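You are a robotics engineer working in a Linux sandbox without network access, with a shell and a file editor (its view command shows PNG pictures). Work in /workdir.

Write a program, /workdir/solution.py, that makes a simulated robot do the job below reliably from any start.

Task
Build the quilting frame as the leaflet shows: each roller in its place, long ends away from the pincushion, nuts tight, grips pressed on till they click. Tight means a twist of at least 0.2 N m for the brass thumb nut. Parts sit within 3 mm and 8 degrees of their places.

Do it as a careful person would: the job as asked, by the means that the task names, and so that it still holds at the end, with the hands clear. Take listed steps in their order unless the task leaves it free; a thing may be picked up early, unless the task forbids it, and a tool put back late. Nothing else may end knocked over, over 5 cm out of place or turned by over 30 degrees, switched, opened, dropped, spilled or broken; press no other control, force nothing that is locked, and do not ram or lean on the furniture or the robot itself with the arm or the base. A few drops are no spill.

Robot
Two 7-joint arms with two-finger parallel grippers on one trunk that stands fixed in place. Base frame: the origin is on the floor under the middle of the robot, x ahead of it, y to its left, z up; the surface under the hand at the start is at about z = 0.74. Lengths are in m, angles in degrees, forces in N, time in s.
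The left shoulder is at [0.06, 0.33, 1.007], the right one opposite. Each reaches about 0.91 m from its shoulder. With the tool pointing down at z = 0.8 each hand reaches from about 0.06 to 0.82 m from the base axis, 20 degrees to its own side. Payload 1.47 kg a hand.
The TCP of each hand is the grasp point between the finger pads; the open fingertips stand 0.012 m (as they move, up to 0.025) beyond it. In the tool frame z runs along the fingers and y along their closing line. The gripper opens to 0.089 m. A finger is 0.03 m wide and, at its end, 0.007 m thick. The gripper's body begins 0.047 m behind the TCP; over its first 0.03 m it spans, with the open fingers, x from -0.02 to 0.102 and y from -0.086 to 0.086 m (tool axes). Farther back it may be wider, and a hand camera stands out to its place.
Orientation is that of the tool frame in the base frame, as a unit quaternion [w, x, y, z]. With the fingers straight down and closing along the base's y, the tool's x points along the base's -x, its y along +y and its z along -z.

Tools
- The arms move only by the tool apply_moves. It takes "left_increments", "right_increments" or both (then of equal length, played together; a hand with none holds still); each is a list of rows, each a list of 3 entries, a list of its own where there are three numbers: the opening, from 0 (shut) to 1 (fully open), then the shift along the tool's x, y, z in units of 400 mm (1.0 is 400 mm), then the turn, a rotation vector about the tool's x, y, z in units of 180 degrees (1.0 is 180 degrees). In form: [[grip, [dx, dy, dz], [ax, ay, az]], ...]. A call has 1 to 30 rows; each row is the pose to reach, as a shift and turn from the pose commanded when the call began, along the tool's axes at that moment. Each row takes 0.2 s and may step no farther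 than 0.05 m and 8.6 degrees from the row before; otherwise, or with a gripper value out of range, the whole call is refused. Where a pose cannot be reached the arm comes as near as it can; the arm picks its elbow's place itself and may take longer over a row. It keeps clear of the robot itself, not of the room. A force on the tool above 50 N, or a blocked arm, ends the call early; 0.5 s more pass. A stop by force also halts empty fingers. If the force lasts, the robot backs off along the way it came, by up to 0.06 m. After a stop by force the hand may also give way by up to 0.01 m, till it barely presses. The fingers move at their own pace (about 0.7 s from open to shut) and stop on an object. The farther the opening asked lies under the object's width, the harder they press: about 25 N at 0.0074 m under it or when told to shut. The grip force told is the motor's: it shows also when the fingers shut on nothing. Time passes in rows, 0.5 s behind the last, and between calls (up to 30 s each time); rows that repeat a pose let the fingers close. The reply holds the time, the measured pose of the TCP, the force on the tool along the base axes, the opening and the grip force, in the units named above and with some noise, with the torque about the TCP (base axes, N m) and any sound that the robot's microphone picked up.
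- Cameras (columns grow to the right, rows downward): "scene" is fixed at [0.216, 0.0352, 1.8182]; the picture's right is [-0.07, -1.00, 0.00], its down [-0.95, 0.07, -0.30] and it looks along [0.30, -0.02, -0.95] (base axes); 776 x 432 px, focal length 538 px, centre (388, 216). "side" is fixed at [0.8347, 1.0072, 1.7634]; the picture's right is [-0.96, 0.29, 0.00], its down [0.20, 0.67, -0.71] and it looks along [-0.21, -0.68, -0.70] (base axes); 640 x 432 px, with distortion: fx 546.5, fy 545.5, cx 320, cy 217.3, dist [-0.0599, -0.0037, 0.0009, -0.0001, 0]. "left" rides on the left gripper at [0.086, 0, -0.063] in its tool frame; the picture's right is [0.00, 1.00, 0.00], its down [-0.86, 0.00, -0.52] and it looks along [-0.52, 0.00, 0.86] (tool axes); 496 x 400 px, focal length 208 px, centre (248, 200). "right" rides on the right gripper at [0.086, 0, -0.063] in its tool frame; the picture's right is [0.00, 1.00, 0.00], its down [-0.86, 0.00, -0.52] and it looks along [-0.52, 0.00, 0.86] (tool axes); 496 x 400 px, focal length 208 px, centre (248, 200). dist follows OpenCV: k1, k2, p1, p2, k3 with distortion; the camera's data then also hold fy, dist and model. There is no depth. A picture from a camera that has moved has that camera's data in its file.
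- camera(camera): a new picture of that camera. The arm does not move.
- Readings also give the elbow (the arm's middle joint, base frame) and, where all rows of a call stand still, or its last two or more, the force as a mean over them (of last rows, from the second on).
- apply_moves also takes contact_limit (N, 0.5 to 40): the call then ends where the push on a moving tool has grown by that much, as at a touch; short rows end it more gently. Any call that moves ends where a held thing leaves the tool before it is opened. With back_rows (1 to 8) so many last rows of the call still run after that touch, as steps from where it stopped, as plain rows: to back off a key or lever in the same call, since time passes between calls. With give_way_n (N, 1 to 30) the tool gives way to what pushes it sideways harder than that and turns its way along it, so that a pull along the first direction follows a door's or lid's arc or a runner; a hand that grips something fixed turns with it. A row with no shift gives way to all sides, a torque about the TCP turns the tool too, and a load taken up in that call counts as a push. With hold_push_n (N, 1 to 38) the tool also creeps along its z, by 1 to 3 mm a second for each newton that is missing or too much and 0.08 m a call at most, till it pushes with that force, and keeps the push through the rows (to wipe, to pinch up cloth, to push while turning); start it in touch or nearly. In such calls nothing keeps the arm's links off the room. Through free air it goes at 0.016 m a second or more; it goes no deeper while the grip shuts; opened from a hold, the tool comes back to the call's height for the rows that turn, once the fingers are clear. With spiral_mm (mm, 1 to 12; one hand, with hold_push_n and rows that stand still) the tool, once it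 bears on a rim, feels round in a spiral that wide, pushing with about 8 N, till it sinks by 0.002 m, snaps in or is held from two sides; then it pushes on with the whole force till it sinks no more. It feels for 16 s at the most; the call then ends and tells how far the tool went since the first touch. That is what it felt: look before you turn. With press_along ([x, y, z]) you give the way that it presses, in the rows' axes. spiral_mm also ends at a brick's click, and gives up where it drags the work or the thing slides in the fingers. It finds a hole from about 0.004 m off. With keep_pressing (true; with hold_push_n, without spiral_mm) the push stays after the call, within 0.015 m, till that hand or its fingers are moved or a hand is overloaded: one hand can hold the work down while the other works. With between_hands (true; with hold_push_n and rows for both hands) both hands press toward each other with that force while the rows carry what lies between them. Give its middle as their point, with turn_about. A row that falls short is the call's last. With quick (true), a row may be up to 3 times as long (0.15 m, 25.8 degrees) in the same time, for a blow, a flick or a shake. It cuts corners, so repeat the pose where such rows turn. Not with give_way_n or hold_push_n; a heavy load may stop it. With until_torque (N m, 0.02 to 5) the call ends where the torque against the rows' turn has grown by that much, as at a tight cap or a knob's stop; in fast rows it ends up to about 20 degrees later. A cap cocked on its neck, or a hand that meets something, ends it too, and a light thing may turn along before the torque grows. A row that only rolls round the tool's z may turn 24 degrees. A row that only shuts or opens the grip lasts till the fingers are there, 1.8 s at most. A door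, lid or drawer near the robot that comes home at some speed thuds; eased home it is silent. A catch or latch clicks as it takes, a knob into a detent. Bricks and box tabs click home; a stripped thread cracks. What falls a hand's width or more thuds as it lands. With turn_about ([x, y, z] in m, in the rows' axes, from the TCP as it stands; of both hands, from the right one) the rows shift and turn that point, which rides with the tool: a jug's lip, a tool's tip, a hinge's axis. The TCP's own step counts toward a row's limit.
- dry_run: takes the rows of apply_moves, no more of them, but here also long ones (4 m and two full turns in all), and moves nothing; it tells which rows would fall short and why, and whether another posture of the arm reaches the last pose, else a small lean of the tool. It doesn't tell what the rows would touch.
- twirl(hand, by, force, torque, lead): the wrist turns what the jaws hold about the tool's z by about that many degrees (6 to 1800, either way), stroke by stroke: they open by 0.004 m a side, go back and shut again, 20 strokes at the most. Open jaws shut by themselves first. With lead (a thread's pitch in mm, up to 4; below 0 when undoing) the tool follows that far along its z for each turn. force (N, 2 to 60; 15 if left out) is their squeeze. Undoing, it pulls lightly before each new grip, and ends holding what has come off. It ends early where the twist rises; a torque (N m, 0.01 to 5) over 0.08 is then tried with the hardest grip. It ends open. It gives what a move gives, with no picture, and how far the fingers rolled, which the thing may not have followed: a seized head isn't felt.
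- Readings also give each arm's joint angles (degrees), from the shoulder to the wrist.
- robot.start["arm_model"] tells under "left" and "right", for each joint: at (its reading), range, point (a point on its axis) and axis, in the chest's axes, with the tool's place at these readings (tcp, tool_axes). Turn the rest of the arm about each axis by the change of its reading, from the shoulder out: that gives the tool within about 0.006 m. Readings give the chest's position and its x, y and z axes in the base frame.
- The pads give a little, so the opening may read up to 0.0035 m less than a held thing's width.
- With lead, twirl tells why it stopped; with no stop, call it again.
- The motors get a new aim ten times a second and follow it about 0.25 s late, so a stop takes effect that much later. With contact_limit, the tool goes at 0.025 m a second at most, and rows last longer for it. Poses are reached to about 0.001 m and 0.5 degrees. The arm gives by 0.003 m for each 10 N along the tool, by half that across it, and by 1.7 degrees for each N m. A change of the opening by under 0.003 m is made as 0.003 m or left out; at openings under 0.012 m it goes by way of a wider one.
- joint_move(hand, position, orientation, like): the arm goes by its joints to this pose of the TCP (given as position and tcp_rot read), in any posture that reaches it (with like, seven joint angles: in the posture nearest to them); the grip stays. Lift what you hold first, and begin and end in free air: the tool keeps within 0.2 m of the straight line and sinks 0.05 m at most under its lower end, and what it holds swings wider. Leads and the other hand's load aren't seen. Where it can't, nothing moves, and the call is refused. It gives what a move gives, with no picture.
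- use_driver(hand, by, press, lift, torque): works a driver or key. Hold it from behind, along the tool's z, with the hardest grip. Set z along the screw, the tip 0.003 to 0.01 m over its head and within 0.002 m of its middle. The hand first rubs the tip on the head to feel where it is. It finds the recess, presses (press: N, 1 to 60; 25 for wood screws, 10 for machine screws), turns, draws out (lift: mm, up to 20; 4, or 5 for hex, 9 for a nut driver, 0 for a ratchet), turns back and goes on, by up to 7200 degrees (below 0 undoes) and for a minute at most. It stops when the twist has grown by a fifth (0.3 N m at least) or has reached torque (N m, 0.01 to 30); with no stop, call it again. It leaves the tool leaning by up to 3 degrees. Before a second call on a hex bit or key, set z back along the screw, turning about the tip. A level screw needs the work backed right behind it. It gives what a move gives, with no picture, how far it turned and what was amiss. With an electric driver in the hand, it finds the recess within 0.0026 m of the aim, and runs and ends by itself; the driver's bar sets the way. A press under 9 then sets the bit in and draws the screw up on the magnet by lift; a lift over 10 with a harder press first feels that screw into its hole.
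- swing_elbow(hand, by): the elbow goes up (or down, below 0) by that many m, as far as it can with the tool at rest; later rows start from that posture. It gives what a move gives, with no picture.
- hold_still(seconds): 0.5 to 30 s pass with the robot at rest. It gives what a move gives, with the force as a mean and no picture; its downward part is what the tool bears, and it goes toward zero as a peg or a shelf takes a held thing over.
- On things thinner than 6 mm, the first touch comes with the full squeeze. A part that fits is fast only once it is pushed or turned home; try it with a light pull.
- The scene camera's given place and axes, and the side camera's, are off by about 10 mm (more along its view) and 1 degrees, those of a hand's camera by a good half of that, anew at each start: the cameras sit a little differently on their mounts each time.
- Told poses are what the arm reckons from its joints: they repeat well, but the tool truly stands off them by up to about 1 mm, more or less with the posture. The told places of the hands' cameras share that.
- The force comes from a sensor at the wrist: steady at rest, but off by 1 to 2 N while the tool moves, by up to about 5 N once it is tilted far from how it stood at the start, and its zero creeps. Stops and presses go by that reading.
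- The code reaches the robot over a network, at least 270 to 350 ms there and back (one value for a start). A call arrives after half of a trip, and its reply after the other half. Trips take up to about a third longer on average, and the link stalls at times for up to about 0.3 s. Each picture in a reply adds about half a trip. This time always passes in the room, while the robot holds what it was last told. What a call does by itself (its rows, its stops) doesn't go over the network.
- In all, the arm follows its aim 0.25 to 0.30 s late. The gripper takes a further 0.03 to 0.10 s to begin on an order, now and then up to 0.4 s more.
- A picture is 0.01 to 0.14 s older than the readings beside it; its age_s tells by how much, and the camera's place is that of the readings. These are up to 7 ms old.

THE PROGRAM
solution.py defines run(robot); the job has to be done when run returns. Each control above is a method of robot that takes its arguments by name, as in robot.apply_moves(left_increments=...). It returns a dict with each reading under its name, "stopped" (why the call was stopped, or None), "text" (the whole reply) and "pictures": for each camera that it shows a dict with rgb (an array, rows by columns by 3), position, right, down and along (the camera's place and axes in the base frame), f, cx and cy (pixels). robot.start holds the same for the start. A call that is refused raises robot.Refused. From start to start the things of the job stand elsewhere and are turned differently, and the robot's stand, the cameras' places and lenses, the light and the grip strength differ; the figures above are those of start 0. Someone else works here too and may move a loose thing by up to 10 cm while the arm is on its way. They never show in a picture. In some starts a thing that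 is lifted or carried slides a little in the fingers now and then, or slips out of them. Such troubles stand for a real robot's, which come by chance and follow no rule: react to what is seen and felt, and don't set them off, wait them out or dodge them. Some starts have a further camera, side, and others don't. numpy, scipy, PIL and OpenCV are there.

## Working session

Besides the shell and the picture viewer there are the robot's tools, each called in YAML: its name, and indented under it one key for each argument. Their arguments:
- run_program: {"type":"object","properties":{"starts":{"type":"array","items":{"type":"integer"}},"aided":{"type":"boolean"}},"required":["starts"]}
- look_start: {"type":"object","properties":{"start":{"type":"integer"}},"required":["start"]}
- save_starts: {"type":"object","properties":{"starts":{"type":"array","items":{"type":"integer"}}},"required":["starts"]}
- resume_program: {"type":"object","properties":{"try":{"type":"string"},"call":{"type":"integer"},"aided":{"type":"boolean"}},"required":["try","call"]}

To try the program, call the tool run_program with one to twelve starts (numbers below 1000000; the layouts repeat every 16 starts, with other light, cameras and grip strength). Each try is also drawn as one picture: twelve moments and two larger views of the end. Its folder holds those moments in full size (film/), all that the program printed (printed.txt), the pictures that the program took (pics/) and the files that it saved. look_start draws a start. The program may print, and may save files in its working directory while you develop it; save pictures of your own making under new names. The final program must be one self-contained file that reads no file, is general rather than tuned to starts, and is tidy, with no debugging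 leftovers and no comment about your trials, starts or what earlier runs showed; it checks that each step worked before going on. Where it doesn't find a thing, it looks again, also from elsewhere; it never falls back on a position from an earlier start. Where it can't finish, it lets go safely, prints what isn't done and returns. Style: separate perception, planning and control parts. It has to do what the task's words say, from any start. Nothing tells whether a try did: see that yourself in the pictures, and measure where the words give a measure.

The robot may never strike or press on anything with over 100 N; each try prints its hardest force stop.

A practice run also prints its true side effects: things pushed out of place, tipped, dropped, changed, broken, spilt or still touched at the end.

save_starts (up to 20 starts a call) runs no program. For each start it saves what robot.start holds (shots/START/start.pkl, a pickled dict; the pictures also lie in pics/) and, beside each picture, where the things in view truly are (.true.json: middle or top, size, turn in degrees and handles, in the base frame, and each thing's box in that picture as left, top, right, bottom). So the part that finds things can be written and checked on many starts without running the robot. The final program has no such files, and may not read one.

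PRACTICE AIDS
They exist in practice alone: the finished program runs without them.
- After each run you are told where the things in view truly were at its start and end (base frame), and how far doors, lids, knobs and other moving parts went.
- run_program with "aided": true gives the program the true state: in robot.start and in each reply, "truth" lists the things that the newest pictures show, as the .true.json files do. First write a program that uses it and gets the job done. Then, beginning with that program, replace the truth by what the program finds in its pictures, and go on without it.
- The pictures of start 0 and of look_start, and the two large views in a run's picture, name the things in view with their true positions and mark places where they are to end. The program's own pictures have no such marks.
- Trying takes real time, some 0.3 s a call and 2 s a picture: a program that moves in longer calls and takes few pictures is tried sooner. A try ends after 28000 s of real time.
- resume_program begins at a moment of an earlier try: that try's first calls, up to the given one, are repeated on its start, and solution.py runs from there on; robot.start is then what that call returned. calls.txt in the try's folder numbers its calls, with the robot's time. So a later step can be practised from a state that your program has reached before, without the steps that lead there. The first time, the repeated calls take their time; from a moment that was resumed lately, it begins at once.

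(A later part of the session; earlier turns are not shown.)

```bash
cd /workdir; cat src/7_arm.py src/2_models.py src/5_kinematics.py
```

```text
# ======================================================================================
# Control
# ======================================================================================

class Setback(Exception):
    """A step did not work; it may be tried again."""


class Arm:
    """Moves one arm and keeps its latest readings."""

    def __init__(self, robot, side):
        self.robot, self.side = robot, side
        self.kinematics = Kinematics(robot.start, side)
        self.mount = TOLD_MOUNT
        self.asked_opening = FULL_OPENING
        self.held = None  # the part in the hand, with its pose in the tool's frame
        self.other = None
        self.engaged = False  # whether it has to stay where it is while the other arm works
        self.read(robot.start)
        self.home = self.joints

    def read(self, reply):
        def own(name):
            return np.array(reply[f"{self.side}_{name}"])

        self.pose = make_pose(own("position"), Rotation.from_quat(np.roll(own("tcp_rot"), -1)).as_matrix())
        self.joints, self.opening = own("joint angles"), float(own("opening"))
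        self.force, self.torque = own("ft_force"), own("torque")
        self.heard = " ".join(line for line in reply["text"].splitlines() if line.startswith("heard"))

    def call(self, control, **arguments):
        """Runs a control of the robot and tells why it was stopped, if it was."""
        try:
            reply = getattr(self.robot, control)(**arguments)
        except self.robot.Refused as refusal:
            raise Setback(f"the {self.side} arm refused a move: {refusal}") from refusal
        self.read(reply)
        if reply["stopped"]:
            self.other.read(reply)
        if self.held and self.opening < self.held.kind.width - 0.007:
            name, self.held = self.held.kind.name, None
            raise Setback(f"the {name} slipped out of the {self.side} hand")
        return reply["stopped"]

    def load_points(self):
        return carry(self.held.pose, part_points(self.held.kind)) if self.held else np.zeros((0, 3))

    def row(self, pose, opening):
        step = inverse(self.pose) @ pose
        return [float(np.clip(opening / FULL_OPENING, 0, 1)), (step[:3, 3] / 0.4).tolist(), (turn_vector(step[:3, :3]) / 180).tolist()]

    def play(self, poses, opening=None, **options):
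        """Plays one row for each pose. Tells whether it ended at a touch; a touch that was not asked for is a setback."""
        self.asked_opening = self.asked_opening if opening is None else opening
        for k in range(0, len(poses), 30):
            start, rows = self.pose, poses[k:k + 30]
            stopped = self.call("apply_moves", **{f"{self.side}_increments": [self.row(pose, self.asked_opening) for pose in rows]}, **options)
            if stopped and "row's line" in stopped:
                self.pose = nearest_on_way([start] + rows, self.pose[:3, 3])
            if stopped and "contact_limit" not in options:
                raise Setback(f"the {self.side} arm was {stopped}")
            if stopped or "hold_push_n" in options:
                return bool(stopped)
            if gap(self.pose, rows[-1])[0] > 0.012:
                raise Setback(f"the {self.side} arm fell short")
            self.pose = rows[-1]
        return False

    def move(self, *targets, step=0.025, wait=0, **options):
        """Goes straight from pose to pose, by a step a row at most, and then waits for so many rows."""
        poses = []
        for start, target in zip((self.pose,) + targets, targets):
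            distance, angle = gap(start, target)
            count = max(1, int(np.ceil(max(distance / step, angle / 7))))
            poses += [between(start, target, (k + 1) / count) for k in range(count)]
        return self.play(poses + poses[-1:] * wait, **options)

    def shift(self, by, **options):
        return self.move(shifted(self.pose, by), **options)

    def set_opening(self, opening):
        self.play([self.pose] * 2, opening)

    def let_go(self, way=Z):
        """Opens a little and draws back."""
        self.held = None
        self.set_opening(self.opening + 0.006)
        self.shift(0.03 * way, step=0.01, wait=2)

    def loosen(self):
        """Opens the fingers a little if they squeeze something that is not theirs to carry."""
        if not self.held and self.opening > self.asked_opening + 0.003:
            self.set_opening(self.opening + 0.008)

    def rise(self):
        """Goes straight up till the hand and its load can pass over everything."""
        above = travel_pose(self.pose, self.load_points())
        if above[2, 3] > self.pose[2, 3] + 0.002:
            self.move(shifted(self.pose, min(0.008, above[2, 3] - self.pose[2, 3]) * Z), above)

    def joint_move(self, joints, pose):
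        quaternion = np.roll(Rotation.from_matrix(pose[:3, :3]).as_quat(), 1)
        return self.call("joint_move", hand=self.side, position=pose[:3, 3].tolist(), orientation=quaternion.tolist(), like=joints.tolist())

    def swing_to(self, joints, pose=None):
        """Goes to a posture by the joints, and back again if something is in the way."""
        before = self.joints, self.pose
        pose = self.kinematics.forward(joints) if pose is None else pose
        stopped = self.joint_move(joints, pose)
        if stopped:
            self.joint_move(*before)
        if stopped or gap(self.pose, pose)[0] > 0.012:
            raise Setback(f"the {self.side} arm did not arrive: {stopped}")
        self.pose = pose

    def picture(self):
        return self.robot.camera(camera=self.side)["pictures"][self.side]

    def look(self):
        view = View(self.picture(), self.mount, self.opening, self.side)
        self.pose = view.tool
        return view


# ======================================================================================
# Models of the hand and of the parts
# ======================================================================================

FULL_OPENING = 0.0888
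TOLD_MOUNT = make_pose((0.086, 0, -0.063), turn(Y, -31.12) @ turn(Z, 90))
# Straight stretches of the outline of one open finger, in mm in the tool frame.
FINGER_LINES = (((-12.46, 43.54, -23), (-12.46, 43.54, 6)), ((-9, 43.86, 10.06), (10.5, 43.86, 10.06)),
                ((16.07, 47, 9.66), (16.07, 50.3, 9.66)), ((17.27, 50.14, 8.5), (17.27, 50.14, -3.5)),
                ((10.11, 56.46, -8), (10.11, 56.46, -24)))


def tip_length(opening):
    """How far the fingertips stand beyond the TCP: they swing on parallel links."""
    return np.sqrt(0.055 ** 2 - (opening / 2 - 0.009) ** 2) - 0.031


def finger_solids(opening):
    """Pads, fingers and links of both sides, in the tool frame."""
    y, z = opening / 2, tip_length(opening)
    one_side = (((-0.016, y, z - 0.017), (0.016, y + 0.007, z)),
                ((-0.016, y, z - 0.040), (0.016, y + 0.012, z - 0.017)),
                ((-0.019, y + 0.001, z - 0.055), (0.019, y + 0.027, z - 0.038)),
                ((-0.020, max(0.012, y - 0.02), -0.085), (0.020, max(0.062, y + 0.042), z - 0.055)))
    return [Solid(np.multiply(low, (1, s, 1)), np.multiply(high, (1, s, 1))) for low, high in one_side for s in (1, -1)]


HOUSING = Solid((-0.039, -0.062, -0.150), (0.039, 0.062, -0.080))
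PALM_SOLIDS = (HOUSING, Solid((-0.020, -0.045, -0.085), (0.020, 0.045, -0.047)),
               Solid((-0.046, -0.046, -0.250), (0.046, 0.046, -0.150), 2),
               Solid((0.066, -0.020, -0.090), (0.106, 0.020, -0.045)),
               Solid((0.035, -0.010, -0.150), (0.095, 0.010, -0.090)))

TABLE, MAT = 0.740, 0.746  # heights of the two surfaces that loose parts lie on
BOARD, LEG, CHEEK, BAR, NUT, GRIP = 0.020, 0.040, 0.034, 0.012, 0.015, 0.0204  # heights of the parts
STUD_TOP = 0.122
# The base's frame: its origin is under the board's middle, and x points away from the ring.
STUD_X, STUD_Y = (-0.080, 0.140), 0.0782
RING_X = -0.130
NOTCH_PITCH, NOTCH = 0.046, 0.012
AXLE_Z = BOARD + LEG + CHEEK - NOTCH + 0.005
SHORT_END, LONG_END = 0.1225, 0.1365  # from the middle of a roller's body
ROLLER_X, GRIP_SOCKET, RACK_LIFT = 0.030, 0.0115, 0.008
MAT_HALF = np.array([0.163, 0.418])
BOARD_HALF = np.array([0.160, 0.095])


def base_shape():
    shape = Shape(0.003).block(*BOARD_HALF, BOARD - 0.002)
    # The board's lower edges merge with its shadow.
    shape.edges = shape.edges[shape.edges[:, 0, 2] > 0.001]
    for x, y in itertools.product(STUD_X, (STUD_Y, -STUD_Y)):
        shape.rod(np.array([x, y, 0]), 2, BOARD, STUD_TOP, 0.0028, (False, False))
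    return shape.circle(np.array([RING_X, 0, BOARD + 0.0023]), 0.0252, Z)


def cheek_shape():
    ends = [0.0925] + [x + d for x in (NOTCH_PITCH, 0, -NOTCH_PITCH) for d in (NOTCH / 2, -NOTCH / 2)] + [-0.0925]
    teeth = list(zip(ends[::2], ends[1::2]))
    top = [p for a, b in teeth for p in ((a, CHEEK - NOTCH), (a, CHEEK), (b, CHEEK), (b, CHEEK - NOTCH))]
    shape = Shape().prism([(-0.0925, 0), (0.0925, 0)] + top[1:-1], 0.010)
    shape.solids = [Solid((-0.0925, -0.010, 0), (0.0925, 0.010, CHEEK - NOTCH))]
    shape.solids += [Solid((a, -0.010, 0), (b, 0.010, CHEEK)) for a, b in teeth]
    return bored(shape, (STUD_Y, -STUD_Y), CHEEK, 0.0035)


def bored(shape, places, height, radius):
    for x in places:
        shape.circle(x * X + height * Z, radius, Z, hole=True).circle(x * X, radius, -Z, hole=True)
    return shape


def roller_shape():
    shape = Shape(0.003).rod(ORIGIN, 0, -0.089, 0.089, 0.013)
    shape.rod(ORIGIN, 0, -0.0987, -0.089, 0.012, (True, False)).rod(ORIGIN, 0, 0.089, 0.0987, 0.012, (False, True))
    return shape.rod(ORIGIN, 0, -SHORT_END, -0.0987, 0.005, (True, False)).rod(ORIGIN, 0, 0.0987, LONG_END, 0.005, (False, True))


def nut_shape():
    shape = Shape(0.0012).rod(ORIGIN, 2, 0.005, NUT, 0.0125).rod(ORIGIN, 2, 0, 0.005, 0.008, (True, False))
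    return bored(shape, [0], NUT, 0.0034)


def grip_shape():
    return Shape(0.0015).rod(ORIGIN, 2, 0, 0.0172, 0.0156).rod(ORIGIN, 2, 0.0172, GRIP, 0.0134, (False, True))


def rack_shape():
    shape = Shape()
    shape.solids = [Solid((x - 0.008, -0.090, -0.021), (x + 0.008, 0.090, 0)) for x in (-0.060, 0.060)]
    return shape


@dataclass(frozen=True, eq=False)
class Rest:
    """A way for a part to lie."""
    rotation: np.ndarray
    period: float = 360  # the turn about the vertical after which it looks the same; 0 for any turn
    handicap: float = 0.0  # by how much it has to fit a picture better than the usual way
    on_rack: bool = False
    at_step: bool = False  # only where the ground has a step
    mark: Shape = None  # an edge that has to show


@dataclass(frozen=True, eq=False)
class Kind:
    """A kind of part. Its z axis is up as it stands, and the jaws close on it along its y axis."""
    name: str
    count: int
    shape: Shape
    colour: str
    width: float
    bite: float  # the height of the point between the pads
    depth: float  # how far the fingertips should pass that point
    rests: tuple
    long: bool = False  # long along x; the others are round about z
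    coloured: slice = field(default_factory=lambda: slice(None))  # which solids have the colour

    def middle(self):
        corners = np.concatenate([solid.corners for solid in self.shape.solids[self.coloured]])
        return (corners.min(0) + corners.max(0)) / 2


STANDING, FLAT = Rest(np.eye(3), 0), Rest(np.eye(3), 180)
SOCKET = Shape(0.001).circle(ORIGIN, 0.005, -Z, hole=True)
BASE, RACK = base_shape(), rack_shape()
RING = Solid((RING_X - 0.026, -0.026, BOARD), (RING_X + 0.026, 0.026, BOARD + 0.005), 2)
LEGS = Kind("leg", 4, bored(Shape(0.0012).rod(ORIGIN, 2, 0, LEG, 0.0108), [0], LEG, 0.0036), "walnut",
            0.0216, 0.029, 0.008, (STANDING, Rest(turn(Y, 90), 180, 0.03)))
CHEEKS = Kind("cheek", 2, cheek_shape(), "beech", 0.020, 0.018, 0.009,
              (FLAT, Rest(turn(X, 90), 360, 0.04), Rest(turn(X, 180), 180, 0.10)), long=True)
ROLLERS = tuple(Kind(f"{colour} roller", 1, roller_shape(), colour, 0.026, 0.0, 0.007,
                     (Rest(np.eye(3), on_rack=True), Rest(np.eye(3), 360, 0.04)), long=True, coloured=slice(1))
                for colour in ("blue", "white", "green"))
BARS = Kind("bar", 2, bored(Shape().block(0.0925, 0.010, BAR), (STUD_Y, -STUD_Y), BAR, 0.0035), "walnut",
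            0.020, 0.008, 0.005, (FLAT, Rest(turn(X, 90), 180, 0.05)), long=True)
NUTS = Kind("nut", 4, nut_shape(), "brass", 0.0256, 0.010, 0.007,
            (STANDING, Rest(turn(Y, 90), 360, 0.04), Rest(turn(Y, 180), 0, 0.04), Rest(turn(Y, 44), 360, 0.04),
             Rest(turn(Y, 22), 360, 0.06, at_step=True)))
GRIPS = Kind("grip", 3, grip_shape(), "black", 0.0316, 0.013, 0.006,
             (STANDING, Rest(turn(Y, 90), 360, 0.08), Rest(turn(Y, 180), 0, -0.08, mark=SOCKET)))
PINCUSHION = Kind("pincushion", 1, Shape(0.0015).rod(ORIGIN, 2, 0, 0.0187, 0.020).ball(0.024 * Z, 0.019, 0.014), "red",
                  0.040, 0.014, 0.006, (STANDING, Rest(turn(Y, 90), 360, 0.08)), coloured=slice(1, None))
KINDS = ROLLERS + (CHEEKS, BARS, PINCUSHION, LEGS, NUTS, GRIPS)


@dataclass(frozen=True, eq=False)
class Seat:
    """The place of a part on the frame. The part goes on against its own z axis."""
    kind: Kind
    pose: np.ndarray  # in the base's frame
    entry: float  # how far short of its place the part first meets the frame
    drop: float  # how far short of its place it may be let go
    landmark: Shape  # what to aim by, in the base's frame


def studs_shape(places, above):
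    shape = Shape(0.001)
    for x, y in places:
        if above < 0.095:
            shape.rod(np.array([x, y, 0]), 2, above, 0.099, 0.0025, (False, False), 0.003)
        shape.rod(np.array([x, y, 0]), 2, max(above, 0.101), STUD_TOP - 0.001, 0.003, (False, True))
    return shape


def leaflet_steps():
    """The seats of the parts, step by step as the leaflet shows them."""
    studs = list(itertools.product(STUD_X, (STUD_Y, -STUD_Y)))
    cheek_z, bar_z, nut_z = np.cumsum([BOARD + LEG, CHEEK, BAR])

    def on_stud(kind, z, drop):
        return [Seat(kind, make_pose((x, y, z)), STUD_TOP - z, drop, studs_shape([(x, y)], max(z, 0.07))) for x, y in studs]

    def on_two_studs(kind, z, drop):
        return [Seat(kind, make_pose((x, 0, z), turn(Z, 90)), STUD_TOP - z, drop, studs_shape([(x, STUD_Y), (x, -STUD_Y)], max(z, 0.07)))
                for x in STUD_X]

    cheeks = on_two_studs(CHEEKS, cheek_z, 0.003)
    notches = Shape().include(CHEEKS.shape, cheeks[0].pose).include(CHEEKS.shape, cheeks[1].pose)
    rollers = [Seat(kind, make_pose((ROLLER_X, y, AXLE_Z)), 0.019, 0.003, notches) for kind, y in zip(ROLLERS, (NOTCH_PITCH, 0, -NOTCH_PITCH))]
    grips = [Seat(GRIPS, roller.pose @ make_pose((LONG_END - GRIP_SOCKET, 0, 0), turn(Y, 90)), GRIP_SOCKET, 0.0,
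                  Shape(0.0008).rod(roller.pose[:3, 3], 0, 0.121, LONG_END, 0.005, (False, True))) for roller in rollers]
    ring = Shape(0.002).circle(np.array([RING_X, 0, BOARD + 0.0023]), 0.0252, Z)
    pincushion = Seat(PINCUSHION, make_pose((RING_X, 0, BOARD)), 0.005, 0.002, ring)
    return [on_stud(LEGS, BOARD, 0.016), cheeks, rollers, on_two_studs(BARS, bar_z, 0.007), on_stud(NUTS, nut_z, 0.007), grips, [pincushion]]


# ======================================================================================
# Planning
# ======================================================================================

def spin_y(a):
    c, s, o = np.cos(a), np.sin(a), np.zeros_like(a)
    return np.moveaxis(np.array([[c, o, s], [o, o + 1, o], [-s, o, c]]), (0, 1), (-2, -1))


def spin_z(a):
    c, s, o = np.cos(a), np.sin(a), np.zeros_like(a)
    return np.moveaxis(np.array([[c, -s, o], [s, c, o], [o, o, o + 1]]), (0, 1), (-2, -1))


def tilt_of(tool):
    """How far the fingers lean from straight down; above 0 the camera rises."""
    return float(np.degrees(np.arctan2(tool[2, 0], -tool[2, 2])))


def tool_rotation(toward, tilt=0):
    """Fingers down, the camera on the side of a heading, and the fingers leaning that way by tilt."""
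    return turn(Z, toward) @ turn(Y, -tilt) @ np.diag([1.0, -1, -1])


class Kinematics:
    """One arm: its joints turn about z, y, z, y, z, y, z of an arm that stands straight up."""

    def __init__(self, start, side):
        model = start["arm_model"][side]
        self.outward = 1 if side == "left" else -1
        self.limits = np.array(model["range"])
        points, axes = np.array(model["point"] + [model["tcp"]]), unit(model["axis"])
        tool = np.array(model["tool_axes"]).T
        for k, reading in enumerate(model["at"]):
            back = turn(axes[k], -reading)
            points[k:], axes[k:], tool = (points[k:] - points[k]) @ back.T + points[k], axes[k:] @ back.T, back @ tool
        self.signs = np.round(axes[:, 1] + axes[:, 2])
        self.shoulder = points[0] + start["chest position"]
        self.upper, self.fore, self.hand = (points[[3, 5, 7]] - points[[0, 3, 5]]) * (1, 0, 1)
        self.flange = np.round(tool)

    def _frames(self, joints):
        q = np.moveaxis(np.radians(joints) * self.signs, -1, 0)
        upper = spin_z(q[0]) @ spin_y(q[1]) @ spin_z(q[2])
        fore = upper @ spin_y(q[3])
        hand = fore @ spin_z(q[4]) @ spin_y(q[5])
        elbow = self.shoulder + upper @ self.upper
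        return elbow, fore, elbow + fore @ self.fore, hand, spin_z(q[6])

    def forward(self, joints):
        _, _, wrist, hand, roll = self._frames(joints)
        return make_pose(wrist + hand @ self.hand, hand @ roll @ self.flange)

    def spheres(self, joints):
        """Centres and radii of balls that cover the elbow, the forearm, the wrist and, the last two, the hand."""
        elbow, fore, wrist, hand, _ = self._frames(joints)
        side, along, tcp = self.outward * fore[..., 1], fore[..., 2], wrist + hand @ self.hand
        centres = [elbow, elbow + 0.075 * side, wrist - 0.24 * along + 0.05 * side, wrist - 0.13 * along,
                   wrist + 0.04 * hand[..., 1], wrist - 0.04 * hand[..., 1], wrist + hand @ (self.hand * X),
                   tcp - 0.15 * hand[..., 2], tcp - 0.06 * hand[..., 2]]
        return np.stack(centres, -2), np.array([0.065, 0.055, 0.055, 0.055, 0.052, 0.052, 0.055, 0.075, 0.100])

    def postures(self, pose, margin=5):
        """Joint angles that reach a pose, for steps of the last joint."""
        roll = np.radians(np.arange(-170.0, 170.1, 2))
        hand = pose[:3, :3] @ self.flange.T @ spin_z(-roll)
        span = pose[:3, 3] - hand @ self.hand - self.shoulder
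        a, b = norm(self.upper), norm(self.fore)
        bend = ((span ** 2).sum(1) - a * a - b * b) / (2 * a * b)
        ok = np.abs(bend) < np.cos(np.radians(14))
        roll, hand, span = roll[ok], hand[ok], span[ok]
        elbow = np.arccos(bend[ok]) + np.arctan2(*self.upper[::2]) - np.arctan2(*self.fore[::2])
        in_fore = spin_y(-elbow) @ self.upper + self.fore
        line = unit(span)
        cos_b, sin_b = unit(in_fore)[:, 2:], np.abs(unit(in_fore)[:, :1])
        skew = (hand[..., 1] * line).sum(1, keepdims=True)
        first = unit(hand[..., 1] - skew * line)
        cos_s = -cos_b * skew / np.maximum(sin_b * np.sqrt(np.maximum(1 - skew ** 2, 0)), 1e-9)
        sin_s = np.sqrt(np.maximum(1 - cos_s ** 2, 0))
        found = []
        for side in (1, -1):
            z = cos_b * line + sin_b * (cos_s * first + side * sin_s * np.cross(line, first))
            x = (span - in_fore[:, 2:] * z) / in_fore[:, :1]
            fore = np.stack([x, np.cross(z, x), z], -1)
            u, w = fore @ spin_y(-elbow), fore.transpose(0, 2, 1) @ hand
            for s in (1, -1):
                q = [np.arctan2(s * u[:, 1, 2], s * u[:, 0, 2]), s * np.arccos(np.clip(u[:, 2, 2], -1, 1)),
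                     np.arctan2(s * u[:, 2, 1], -s * u[:, 2, 0]), elbow,
                     np.arctan2(-w[:, 0, 1], w[:, 1, 1]), np.arctan2(-w[:, 2, 0], w[:, 2, 2]), roll]
                found.append(np.degrees(q).T[np.abs(cos_s[:, 0]) < 1] * self.signs)
        found = np.concatenate(found)
        return found[np.all((found > self.limits[:, 0] + margin) & (found < self.limits[:, 1] - margin), 1)]
```

```bash
cd /workdir; cat src/4_detection.py
```

```text
def mat_grey(view, region):
    """The colour of the mat: the middle of the nearly neutral pixels in a region of the picture."""
    pixels = view.smooth[region & ~view.fingers]
    tint = np.abs(np.diff(np.log(pixels + 4), axis=1))
    pixels = pixels[(tint[:, 0] < 0.17) & (tint[:, 1] < 0.2) & (pixels[:, 1] > 45)]
    return np.median(pixels, axis=0) if len(pixels) > 300 else np.full(3, 120.0)


def colour_classes(view, grey):
    """For each colour how much of it each pixel has. Colours are taken relative to the mat's grey."""
    levels = np.log((view.smooth + 4) / (grey + 4))
    red, yellow, light = levels[..., 0] - levels[..., 1], levels[..., 1] - levels[..., 2], levels[..., 1]
    neutral = (np.abs(red) < 0.11) & (np.abs(yellow) < 0.15)
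    brass = (yellow > 0.6) & (red < 0.55) & (yellow > 1.7 * np.abs(red))
    classes = {
        "grey": neutral & (light > -0.8) & (light < 0.4),
        "white": neutral * np.clip((light - 0.05) / 0.3, 0, 1.5),
        "black": (np.abs(red) < 0.14) * (np.abs(yellow) < 0.2) * np.clip((-light - 0.1) / 0.6, 0, 2),
        "beech": (red > 0.08) & (yellow > red) & ~brass,
        "walnut": (red > 0.11) & (red < 0.55) & (yellow < red) & (yellow > 0.1 * red) & (light < 0.15),
        "brass": brass | (view.smooth[..., 1] > 243),
        "red": (red > 0.45) & (yellow < 0.4 * red),
        "green": (red < -0.15) & (yellow > 0.13),
        "blue": (red < -0.08) & (yellow < -0.18),
    }
    return {name: np.float32(amount) for name, amount in classes.items()}


def disc(radius):
    return cv2.getStructuringElement(cv2.MORPH_ELLIPSE, (2 * radius + 1,) * 2)


def grown(mask, pixels):
    return cv2.dilate(np.uint8(mask), disc(pixels)).astype(bool)


class Grid:
    """Square cells over a rectangle of the table, x down the rows and y along them."""

    def __init__(self, low, high, cell):
        self.low, self.cell = np.array(low[:2], float), cell
        self.size = np.ceil((np.array(high[:2]) - self.low) / cell).astype(int) + 1

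    def points(self, z):
        xy = self.low + self.cell * np.moveaxis(np.mgrid[:self.size[0], :self.size[1]], 0, -1)
        return np.concatenate([xy, np.full(xy.shape[:2] + (1,), z)], -1)

    def cells(self, points):
        index = np.clip(np.rint((points[..., :2] - self.low) / self.cell).astype(int), 0, self.size - 1)
        return index[..., 0], index[..., 1]

    def paint(self, image, corners, value):
        at = (corners[:, 1::-1] - self.low[::-1]) / self.cell
        cv2.fillConvexPoly(image, cv2.convexHull(np.round(at * 8).astype(np.int32)), value, shift=3)

    def footprint(self, solids, pose):
        mask = np.zeros(self.size, np.uint8)
        for solid in solids:
            self.paint(mask, carry(pose, solid.corners), 1)
        return mask.astype(bool)


def level_map(grid, z, sights):
    """Lays sights on a level plane: +1 speaks for their colour, -1 against it."""
    points, total, weight = grid.points(z), 0, 0
    for sight in sights:
        at = np.float32(np.clip(sight.view.project(points), -9, 9999))
        seen = cv2.remap(np.float32(sight.usable), at, None, cv2.INTER_NEAREST) / ((points - sight.view.eye) ** 2).sum(-1) ** 2
        total, weight = total + seen * (2 * cv2.remap(sight.amount, at, None, cv2.INTER_LINEAR) - 1), weight + seen
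    return np.float32(total / np.maximum(weight, 1e-6))


def footprint_peaks(grid, evidence, solids, yaws, rim, count, least):
    """The places and turns at which a footprint has the most evidence inside and the least round it."""
    radius = grid.cell * np.ceil((max(np.linalg.norm(s.corners[:, :2], axis=1).max() for s in solids) + rim) / grid.cell)
    patch, scores = Grid((-radius, -radius), (radius - 1e-9, radius - 1e-9), grid.cell), []
    for yaw in yaws:
        inner = patch.footprint(solids, make_pose(ORIGIN, turn(Z, yaw)))
        outer = grown(inner, round(rim / grid.cell)) & ~inner
        scores.append(cv2.filter2D(evidence, -1, np.float32(inner / inner.sum() - outer / outer.sum()) / 2, borderType=cv2.BORDER_CONSTANT))
    best, best_yaw, peaks = np.max(scores, axis=0), np.argmax(scores, axis=0), []
    while len(peaks) < count and best.max() > least:
        cell = np.unravel_index(best.argmax(), best.shape)
        peaks.append((grid.low + grid.cell * np.array(cell), yaws[best_yaw[cell]], float(best[cell])))
        best[grown(grid.footprint(solids, make_pose((*peaks[-1][0], 0), turn(Z, peaks[-1][1]))), 2)] = -9
    return peaks


class Sight:
    """How much of one colour each pixel of a view has, and which pixels can be trusted."""

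    def __init__(self, view, amount, usable):
        self.view, self.amount, self.usable = view, amount, usable

    def match(self, solids, pose, search=0.0):
        """How much more of the colour lies inside a silhouette than round it, less if much of it is hidden.

        The silhouette is shifted by up to `search` metres; the best shift is told in pixels.
        """
        scale = self.view.focal / max(0.05, self.view.in_camera(pose[:3, 3])[2])
        rim, slack = max(2, round(0.004 * scale)), round(search * scale)
        mask = self.view.silhouette(solids, pose)
        x, y, w, h = cv2.boundingRect(np.uint8(mask))
        if w * h < 25:
            return 0.0, np.zeros(2)
        inner = np.pad(mask[y:y + h, x:x + w], rim)
        outer = grown(inner, rim) & ~inner
        pad = rim + slack
        corner = np.float32([[1, 0, pad - x], [0, 1, pad - y]])
        usable, amount = (cv2.warpAffine(np.float32(image), corner, (w + 2 * pad, h + 2 * pad)) for image in (self.usable, self.amount))
        seen_in, seen_out, sum_in, sum_out = (cv2.matchTemplate(image, np.float32(region), cv2.TM_CCORR)
                                              for image in (usable, usable * amount) for region in (inner, outer))
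        scores = np.minimum(1, sum_in / (seen_in + 5) - sum_out / (seen_out + 5)) * np.minimum(1, 1.5 * seen_in / inner.sum())
        scores -= 0.03 * (np.mgrid[-slack:slack + 1, -slack:slack + 1] ** 2).sum(0) / max(1, slack) ** 2
        return float(scores.max()), np.array(np.unravel_index(scores.argmax(), scores.shape))[::-1] - slack


@dataclass(eq=False)
class Part:
    kind: Kind
    pose: np.ndarray
    score: float = 0.0
    misses: list = field(default_factory=list)  # the tool's poses in tries to take it that failed

    def middle(self):
        return carry(self.pose, self.kind.middle)


ON_A_LEVEL = np.array([0.010, 0.010, 0.0005, 0.3, 0.3, 10])
ASKEW = np.array([0.010, 0.010, 0.003, 7, 7, 10])
FOUND = 0.55  # the least mean of silhouette match and edge support


class Scene:
    """What is known of the mat, the frame, the rollers' rack and the loose parts."""

    def __init__(self):
        self.mat = self.base = self.rack = None
        self.filled = []  # the seats that have their parts
        self.loose = []

    def frame(self):
        """The base with everything that has been put on it."""
        shape = Shape().include(BASE, np.eye(4))
        for seat in self.filled:
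            shape.include(seat.kind.shape, seat.pose)
        return shape

    def fixtures(self):
        return [(self.frame(), self.base)] + ([] if self.rack is None else [(RACK, self.rack)])

    def over_mat(self, points, border=0.0):
        return np.all(np.abs(carry(inverse(self.mat), points)[..., :2]) < MAT_HALF + border, -1)

    def over_table(self, points, border=0.0):
        """The table ends a little in front of the mat, and the leaflet stands behind it."""
        local = carry(inverse(self.mat), points)
        return (local[..., 0] > -MAT_HALF[0] - 0.04 - border) & np.all(np.abs(local[..., :2]) < MAT_HALF + (0.1, 0.2), -1)

    def ground(self, points, border=0.0):
        """The height of the table, the mat or the board under each point."""
        over_board = np.all(np.abs(carry(inverse(self.base), points)[..., :2]) < BOARD_HALF + border, -1)
        return np.where(over_board, MAT + BOARD, np.where(self.over_mat(points, border), MAT, TABLE))

    def colours(self, view):
        if not hasattr(view, "colours"):
            points = view.on_mat_level
            region = np.all(np.abs(points[..., :2] - (0.55, 0)) < (0.18, 0.5), -1) if self.mat is None else self.over_mat(points)
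            view.colours = colour_classes(view, mat_grey(view, region))
        return view.colours

    def find_mat(self, views):
        shape = Shape(0.005).block(*MAT_HALF, MAT - TABLE)
        grid = Grid((0.15, -0.7), (1.05, 0.8), 0.005)
        evidence = level_map(grid, MAT, [Sight(v, self.colours(v)["grey"], ~v.fingers) for v in views])
        evidence = cv2.morphologyEx(evidence, cv2.MORPH_CLOSE, np.ones((3, 11)))
        peaks = footprint_peaks(grid, evidence, shape.solids, range(-9, 10, 3), 0.025, 1, 0.2)
        for xy, yaw, _ in peaks:
            shape.edges = shape.edges[shape.edges[:, 0, 2] > MAT - TABLE - 1e-6]
            self.mat = fit_shape(views, shape, make_pose((*xy, TABLE), turn(Z, yaw)), ON_A_LEVEL, (6, 4, 3)).pose
        return bool(peaks)

    def grid(self, cell):
        return Grid(self.mat[:2, 3] - MAT_HALF - (0.08, 0.2), self.mat[:2, 3] + MAT_HALF + (0.1, 0.2), cell)

    def find_base(self, views):
        """Finds the board as the place where the mat does not show, and its way round by the studs and the ring."""
        grid, frame = self.grid(0.005), self.frame()
        sights = [Sight(v, 1 - self.colours(v)["grey"], ~v.fingers & self.over_mat(v.on_mat_level, -0.003)) for v in views]
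        peaks = footprint_peaks(grid, level_map(grid, MAT + BOARD / 2, sights), BASE.solids[:1], range(0, 180, 4), 0.02, 2, 0.2)
        fits = [fit_shape(views, frame, make_pose((*xy, MAT), turn(Z, yaw + half)), ON_A_LEVEL, (10, 6, 4, 3, 2))
                for xy, yaw, _ in peaks for half in (0, 180)]
        best = max(fits, key=lambda fit: fit.support, default=None)
        if best is None or best.support < 0.35:
            return False
        self.base = best.pose
        return True

    def sight(self, view, kind, others):
        """A view's evidence for a kind of part, less the hand, the other things and backgrounds of its colour."""
        frame, points, amount = self.frame(), view.on_mat_level, self.colours(view)[kind.colour]
        covered = view.fingers | view.silhouette(frame.solids[1:] + [RING], self.base)
        for part in others:
            covered |= view.silhouette(part.kind.shape.solids, part.pose)
        alike = np.zeros_like(covered)
        if kind.colour in ("black", "white", "walnut"):
            alike = ~self.over_table(points, -0.003)
        if kind.colour == "beech":
            alike = ~self.over_mat(points, -0.003) | grown(view.silhouette(frame.solids[:1], self.base), 1)
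            if self.rack is not None:
                alike |= view.silhouette(RACK.solids, self.rack)
        return Sight(view, amount, ~covered & ~(alike & (amount > 0.3)))

    def settled(self, eye, kind, rest, yaw, point):
        """The pose in which a part lies on the ground with its middle on the ray from an eye through a point."""
        rotation, middle = turn(Z, yaw) @ rest.rotation, kind.middle
        offsets = (np.r_[kind.shape.corners(), kind.shape.edges[::3, 0]] - middle) @ rotation.T
        for _ in range(2):
            z = (self.ground(point + offsets, -0.004) - offsets[:, 2]).max() + RACK_LIFT * rest.on_rack
            point = eye + (point - eye) * (z - eye[2]) / (point[2] - eye[2])
        return make_pose(point - rotation @ middle, rotation)

    def guess(self, sights, kind, rest, yaw, point):
        """A pose near a point at which the part's silhouette covers its colour, and how well it does."""
        view, solids = sights[0].view, kind.shape.solids[kind.coloured]
        pose = self.settled(view.eye, kind, rest, yaw, point)
        score, shift = sights[0].match(solids, pose, 0.012)
        middle = carry(pose, kind.middle)
        pose = self.settled(view.eye, kind, rest, yaw, view.on_level(view.project(middle) + shift, middle[2]))
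        return np.mean([score] + [sight.match(solids, pose, 0.002)[0] for sight in sights[1:]]), pose

    def identify(self, views, kind, point, yaw, others):
        """Tries each way that a part can lie near a point, and gives the one that fits the pictures best."""
        sights = [self.sight(view, kind, others) for view in views]
        reach = 0.06 + 0.1 * kind.long
        hiding = self.fixtures() + [(p.kind.shape, p.pose) for p in others if norm(p.middle() - point) < reach + 0.1 * p.kind.long]
        found = []
        for rest in kind.rests:
            yaws = yaw + np.arange(0, max(1, rest.period), 180 if kind.long else 22.5)
            guesses = sorted((self.guess(sights, kind, rest, a, point) for a in yaws), key=lambda guess: -guess[0])
            for match, pose in guesses[:3]:
                uneven = not rest.on_rack and np.ptp(self.ground(carry(pose, kind.shape.solids[0].corners))) > 0
                if match < 0.25 or (rest.at_step and not uneven):
                    continue
                spread = ASKEW if uneven and (kind.long or rest.period) else ON_A_LEVEL
                fit = fit_shape(views, kind.shape, pose, spread, (4, 3, 2, 1.5, 1.5), others=hiding)
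                if rest.mark and fit_shape(views, rest.mark, fit.pose, ON_A_LEVEL / 10, (2, 1.5)).support < 0.7:
                    continue
                if fit.count > 15 and not (rest.at_step and angle_between(fit.pose[:3, 2], Z) < 13):
                    match = np.mean([sight.match(kind.shape.solids[kind.coloured], fit.pose)[0] for sight in sights])
                    found.append(Part(kind, fit.pose, (fit.support + match) / 2 - rest.handicap))
        return max(found, key=lambda part: part.score, default=None)

    def forget_moved(self, view, held=None):
        """Strikes off the loose parts that a view should show and does not."""
        things = self.loose + ([Part(held.kind, view.tool @ held.pose)] if held else [])
        silhouettes = {part: view.silhouette(part.kind.shape.solids, part.pose) for part in things}
        cover, sights = np.sum(list(silhouettes.values()), axis=0), {}
        for part in list(self.loose):
            solids = part.kind.shape.solids[part.kind.coloured]
            if norm(view.eye - part.middle()) > 0.36 or not view.clear_of_hand(carry(part.pose, solids[0].corners)).all():
                continue
            if part.kind not in sights:
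                sights[part.kind] = self.sight(view, part.kind, [])
            sight = Sight(view, sights[part.kind].amount, sights[part.kind].usable & (cover == silhouettes[part]))
            if sight.usable[silhouettes[part]].mean() > 0.7 and sight.match(solids, part.pose, 0.004)[0] < 0.3:
                self.loose.remove(part)

    def track_frame(self, view, hiding=()):
        """Follows the frame, which slides a little as it is worked on. Tells whether it was seen."""
        frame, spread = self.frame(), np.array([0.008, 0.008, 0.0002, 0.05, 0.05, 3])
        fit = fit_shape([view], frame, self.base, spread, (5, 3, 2, 1.5), others=hiding)
        if fit.support < 0.6:
            starts = [shifted(self.base, turn(Z, angle) @ X * 0.009) for angle in range(0, 360, 60)]
            fit = max([fit] + [fit_shape([view], frame, start, spread, (7, 4, 3, 2, 1.5), others=hiding) for start in starts], key=lambda f: f.support)
        if fit.support < 0.4 or fit.count < 60:
            return False
        self.base = make_pose((*fit.pose[:2, 3], MAT), turn(Z, heading(fit.pose[:3, 0])))
        return True

    def locate(self, view, seat, hiding):
        """The pose of a seat, by its landmark."""
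        spread = np.array([0.0015, 0.0015, 0.0001, 0.02, 0.02, 0.5])
        axes = np.eye(3)
        if seat.kind is GRIPS:
            spread, axes = np.array([0.001, 0.0015, 0.0005, 0.02, 0.02, 0.02]), self.base[:3, :3]
        fit = fit_shape([view], seat.landmark, self.base, spread, (2.5, 2, 1.5, 1.5), axes, hiding)
        return (fit.pose if fit.support > 0.4 and fit.count > 8 else self.base) @ seat.pose

    def height_over_seat(self, view, seat):
        """How far short of its seat a part is, or None if it is not there."""
        pose = self.base @ seat.pose
        spread = np.array([0.001, 0.001, 0.004, 0.5, 1.5, 0.5])
        fits = [fit_shape([view], seat.kind.shape, shifted(pose, rise * pose[:3, 2]), spread, (3, 2, 1.5, 1.5), pose[:3, :3], self.fixtures())
                for rise in (0, 0.006, 0.012)]
        best = max(fits, key=lambda fit: fit.support)
        return carry(inverse(pose), best.pose[:3, 3])[2] if best.support > 0.4 and best.count > 15 else None

    def missing(self, kind):
        return kind.count - sum(thing.kind is kind for thing in self.filled + self.loose)

    def find_parts(self, views, kinds=KINDS):
        """Looks for the parts that are not accounted for."""
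        grid = self.grid(0.003)
        for kind in kinds:
            if self.missing(kind) <= 0:
                continue
            solids = kind.shape.solids[kind.coloured]
            z = MAT + RACK_LIFT * kind.rests[0].on_rack + kind.middle[2] - kind.shape.corners()[:, 2].min()
            evidence = level_map(grid, z, [self.sight(view, kind, self.loose) for view in views])
            yaws = range(0, 180, 4) if kind.long else [0]
            for xy, yaw, _ in footprint_peaks(grid, evidence, solids, yaws, 0.008, self.missing(kind) + 3, 0.2):
                point = np.array([*xy, z])
                for chosen in best_views(views, carry(make_pose(point - kind.middle, turn(Z, yaw)), solids[0].corners)):
                    part = self.identify(chosen, kind, point, yaw, self.loose) if self.missing(kind) > 0 else None
                    if part and part.score > FOUND and all(norm(part.middle() - p.middle()) > 0.015 for p in self.loose):
                        self.loose.append(part)
                        break
            rollers = [part for part in self.loose if part.kind in ROLLERS]
            if self.rack is None and len(rollers) == 3:
                self.rack = make_pose(np.mean([part.middle() for part in rollers], axis=0), rollers[0].pose[:3, :3])


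def best_views(views, points):
    """For each camera its one or two nearest views that show some points, the camera with the nearest first."""
    shown = sorted(((norm(v.eye - points.mean(0)) / share ** 2, k) for k, v in enumerate(views)
                    if (share := v.clear_of_hand(points).mean()) > 0.5))
    by_camera = {}
    for _, k in shown:
        by_camera.setdefault(views[k].side, []).append(views[k])
    return [chosen[:2] for chosen in by_camera.values()]


def held_pose(view, held):
    """The pose of a held part in the tool's frame. It may have slid or turned between the pads."""
    shape, pose, axes = held.kind.shape, view.tool @ held.pose, view.tool[:3, :3]
    firm = fit_shape([view], shape, pose, np.array([0.0015, 0.0004, 0.0004, 0.3, 1.5, 0.3]), (3, 2, 1.5, 1.5), axes)
    best = firm
    if firm.support < 0.7:
        bite = carry(view.tool, (tip_length(held.kind.width) - held.kind.depth) * Z)
        for ahead, out, angle in itertools.product((0, -0.005, 0.005), (0, 0.005), (0, -12, 12)):
            start = shifted(turned(pose, turn(axes[:, 1], angle), bite), axes @ (ahead, 0, out))
            slid = fit_shape([view], shape, start, np.array([0.004, 0.0004, 0.003, 0.3, 6, 0.3]), (6, 4, 2.5, 1.5, 1.5), axes)
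            if slid.support > max(best.support, firm.support + 0.1):
                best = slid
    return inverse(view.tool) @ best.pose


def locate_nut(views, guess, height_spread):
    """The foot of a nut that sits on its stud."""
    fit = fit_shape(views, NUTS.shape, make_pose(guess), np.array([0.003, 0.003, height_spread, 0.1, 0.1, 0.1]), (5, 3, 2, 1.5, 1.5))
    return fit.pose[:3, 3] if fit.support > 0.4 else guess
```

```bash
cd /workdir; cat dev/proxy.py dev/trace.py dev/pl.py dev/ed.py; ls runs/018_start16 | head -20; ls runs/018_start16 | wc -l
```

```text
# ---------------------------------------------------------------- dev only
import pickle as _pk, time as _tm, os as _os
np.set_printoptions(precision=4, suppress=True, linewidth=170)
_LOG = []
def log(*a):
    if not _LOG: _LOG.append(open('log.txt', 'w'))
    print(*a, file=_LOG[0], flush=True)
class Proxy:
    def __init__(s, r):
        s.r = r; s.start = r.start; s.Refused = r.Refused; s.n = 0; s.truth = r.start.get('truth'); s.verbose = True; s.openings = {k: r.start.get(k + '_opening') for k in ('left', 'right')}
    def __getattr__(s, name):
        f = getattr(s.r, name)
        def call(**k):
            s.n += 1
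            try: d = f(**k)
            except s.Refused as e:
                log(f'  #{s.n} {name} REFUSED {e}'); raise
            if name == 'camera':
                P = d['pictures'][k['camera']]
                _pk.dump(dict({a: (np.asarray(b) if a == 'rgb' else b) for a, b in dict(P).items()}, truth=d.get('truth'), opening=s.openings.get(k['camera'])), open(f'p{s.n:04d}_{k["camera"]}.pkl', 'wb'))
                s.truth = d.get('truth')
                if s.verbose: log(f'  #{s.n} camera {k["camera"]}', *[l for l in d['text'].split('\n') if 'sound' in l or 'click' in l or 'thud' in l])
            elif name != 'dry_run':
                sides = [k['hand']] if 'hand' in k else [x for x in ('left', 'right') if x + '_increments' in k] or ['left', 'right']
                for x in ('left', 'right'): s.openings[x] = d[x + '_opening']
                extra = ' | '.join(l for l in d['text'].split('\n') if not l.startswith(('truth', ' ', '{', '[', 't:', 'left_', 'right_', 'chest', 'stopped', 'left joints allow', 'right joints allow')))[:400]
                opts = {a: (round(b, 3) if isinstance(b, float) else b) for a, b in k.items() if 'increments' not in a and a not in ('hand', 'position', 'orientation', 'like', 'press_along', 'turn_about')}
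                for x in sides:
                    log(f'  #{s.n} t={d["t"]:.1f} {name[:5]} {x[0]} {len(k.get(x + "_increments", [])) or ""} {opts or ""} p={(np.array(d[x + "_position"]) * 1000).round(1).tolist()} o={d[x + "_opening"] * 1000:.1f} g={d[x + "_grasp_force"]} F={d[x + "_ft_force"]} T={d[x + "_torque"]}', 'STOP ' + str(d['stopped']) if d['stopped'] else '', extra)
            return d
        return call


import traceback as _tb
_ROBOT = []
def _d(v): return f"h{heading(np.cross(v.tool[:3,1],-Z)):.0f} t{tilt_of(v.tool):.0f} c{v.cost:.1f} up{v.raised*1000:.1f}"
def _mm(p): return (np.asarray(p) * 1000).round(1).tolist()
def _truth(name, near):
    c = [t for t in (_ROBOT[0].truth or []) if name in t['name']]
    if not c: return ''
    t = min(c, key=lambda t: norm(np.array(t['centre']) - near))
    return f" TRUTH-mine {_mm(np.array(t['centre']) - near)} tilt {t.get('tilt')} yaw {t.get('yaw')}"
def _wrap(cls, name, after=None, before=None):
    f = getattr(cls, name) if cls else globals()[name]
    def g(*a, **k):
        if before: log(before(*a, **k))
        t0 = _tm.process_time()
        r = f(*a, **k)
        if after: log(after(r, *a, **k), f'cpu{_tm.process_time() - t0:.1f}' if _tm.process_time() - t0 > 1.5 else '')
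        return r
    setattr(cls, name, g) if cls else globals().__setitem__(name, g)
def _part(p): return f"{p.kind.name} {_mm(p.middle())} tilt{angle_between(p.pose[:3,2],Z):.0f} s{p.score:.2f}"
_JOB = []
def _save():
    b = _JOB[0]; n = _ROBOT[0].n; arms = b.crew.arms
    _pk.dump(dict(mat=b.scene.mat, base=b.scene.base, rack=b.scene.rack, mounts={a.side: a.mount for a in arms}, homes={a.side: a.home for a in arms},
                  filled=[(i, j) for i, seats in enumerate(b.steps) for j, s in enumerate(seats) if s in b.scene.filled], twists={b.steps[4].index(s): t for s, t in b.twists.items()},
                  loose=[(KINDS.index(p.kind), p.pose, p.score) for p in b.scene.loose], arm_model=_ROBOT[0].start['arm_model']), open(f's{n:04d}.pkl', 'wb'))
    return f'STATE {n}'
_wrap(Job, 'build', before=lambda b: _JOB.append(b) or 'BUILD')
_wrap(Scout, 'survey', lambda r, b: f"SURVEY base {_mm(b.scene.base[:3,3])} {heading(b.scene.base[:3,0]):.1f} missing { {k.name: b.scene.missing(k) for k in KINDS if b.scene.missing(k)} }")
_wrap(None, 'plan_next', lambda r, *a: 'CHOOSE None' if r is None else f"CHOOSE {_part(r.part)} {'seat' + str(_mm(r.goal.seat.pose[:2,3])) if r.goal.seat else 'RELAY'} {r.arm.side} {_d(r.pick)} > {_d(r.place)}", lambda *a: _save())
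_wrap(Porter, 'take', lambda r, b, tr: f" TOOK {_part(tr.part)} place {_d(r)}")
_wrap(Fitter, 'aim', lambda r, b, arm, seat: f" AIM {_mm(r[:3,3])} base {_mm(b.scene.base[:2,3])} {heading(b.scene.base[:3,0]):.2f} seat-base {_mm(carry(r @ arm.held.pose, arm.held.kind.middle) - carry(b.scene.base @ seat.pose, arm.held.kind.middle))}")
_wrap(None, 'held_pose', lambda r, view, held: f" HELD shift {_mm(carry(r, held.kind.middle) - carry(held.pose, held.kind.middle))} turn {turn_vector(r[:3,:3] @ held.pose[:3,:3].T).round(1)}")
_wrap(Fitter, 'feel_in', lambda r, arm, tool, *a: f" FELT offset(tool) {_mm(tool[:3,:3].T @ (r[:3,3] - tool[:3,3]))} n={_ROBOT[0].n}")
Fitter.feel_in = staticmethod(Fitter.feel_in)
_wrap(Scene, 'height_over_seat', lambda r, sc, view, seat: f" HEIGHT {seat.kind.name} {None if r is None else round(r * 1000, 1)}" + _truth(seat.kind.name.split()[-1], carry(sc.base @ seat.pose, seat.kind.shape.middle())))
_wrap(None, 'locate_nut', lambda r, views, guess, hs: f" NUT {_mm(r)} {'(not seen)' if r is guess else ''}" + _truth('nut', r + 0.0075 * Z))
_wrap(None, 'plan_strokes', lambda r, *a: f"STROKES {r and (r.arm.side, r.tilt, int(r.first), int(r.last))}", lambda *a: _save())
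_wrap(NutRunner, 'run', lambda r, b: f" TWIST {r:.3f}")
_wrap(Crew, 'look_at', before=lambda b, point, *a, **k: f" LOOK {_mm(point)}")
_print = print
def print(*a, **k):
    log('PRINT', *a) if 'file' not in k else None
    _print(*a, **k)
_run = run
def run(robot):
    _ROBOT.append(Proxy(robot))
    try:
        if 'arm_model' not in robot.start: return _resume(_ROBOT[0])
        _run(_ROBOT[0])
    except Exception:
        log(_tb.format_exc()); _print(_tb.format_exc()[-600:])
    log('END cpu', _tm.process_time())
def _resume(robot):
    cfg = open('/workdir/dev/resume.txt').read().split()
    S = _pk.load(open(cfg[0], 'rb')); robot.n = int(cfg[0][-8:-4])
    robot.start = dict(robot.start, arm_model=S['arm_model'])
    if 'left_position' not in robot.start: robot.start = dict(robot.hold_still(seconds=0.5), arm_model=S['arm_model'])
    def survey(scout):
        b = _JOB[0]; sc = b.scene; sc.mat, sc.base, sc.rack = S['mat'], S['base'], S['rack']
        sc.filled = [b.steps[i][j] for i, j in S['filled']]; sc.loose = [Part(KINDS[k], p, s) for k, p, s in S['loose']]
        b.twists = {b.steps[4][j]: t for j, t in S['twists'].items()}
        for a in b.crew.arms: a.mount, a.home, a.asked_opening = S['mounts'][a.side], S['homes'][a.side], a.opening
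    Scout.survey = survey
    exec(' '.join(cfg[1:]), globals())
    _run(robot)
    log('END cpu', _tm.process_time())
exec(open('/workdir/dev/plan.py').read().rsplit("if __name__",1)[0])
def restore(path,s):
    S=load(path); r=FakeRobot(s%16); r.start=dict(r.start,arm_model=S['arm_model']); b=Job(r); b.arms=b.crew.arms
    sc=b.scene; sc.mat,sc.base,sc.rack=S['mat'],S['base'],S['rack']
    sc.filled=[b.steps[i][j] for i,j in S['filled']]; sc.loose=[Part(KINDS[k],p,x) for k,p,x in S['loose']]
    for a in b.arms: a.mount,a.home=S['mounts'][a.side],S['homes'][a.side]; a.joints=a.home
    return b
def pic(run,n,b):
    f=glob.glob(f'{run}/p{n:04d}_*.pkl')[0]; side=f[:-4].split('_')[-1]; P=load(f)
    return View(P,[a for a in b.arms if a.side==side][0].mount,P['opening'],side)
def sub(p,pairs):
    p='/workdir/'+p; s=open(p).read()
    for a,b in pairs:
        assert s.count(a)==1,(p,a,s.count(a))
        s=s.replace(a,b)
    open(p,'w').write(s)
def between(p,a,b,new):
    p='/workdir/'+p; s=open(p).read(); i=s.index(a); j=s.index(b,i) if b else len(s)
    open(p,'w').write(s[:i]+new+s[j:])
calls.txt
film
film.png
log.txt
p0002_left.pkl
p0005_right.pkl
p0008_left.pkl
p0011_left.pkl
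p0015_right.pkl
p0018_right.pkl
p0022_left.pkl
p0024_left.pkl
p0031_left.pkl
p0039_left.pkl
p0043_left.pkl
p0045_left.pkl
p0052_left.pkl
p0064_left.pkl
p0068_left.pkl
p0070_left.pkl
164
```

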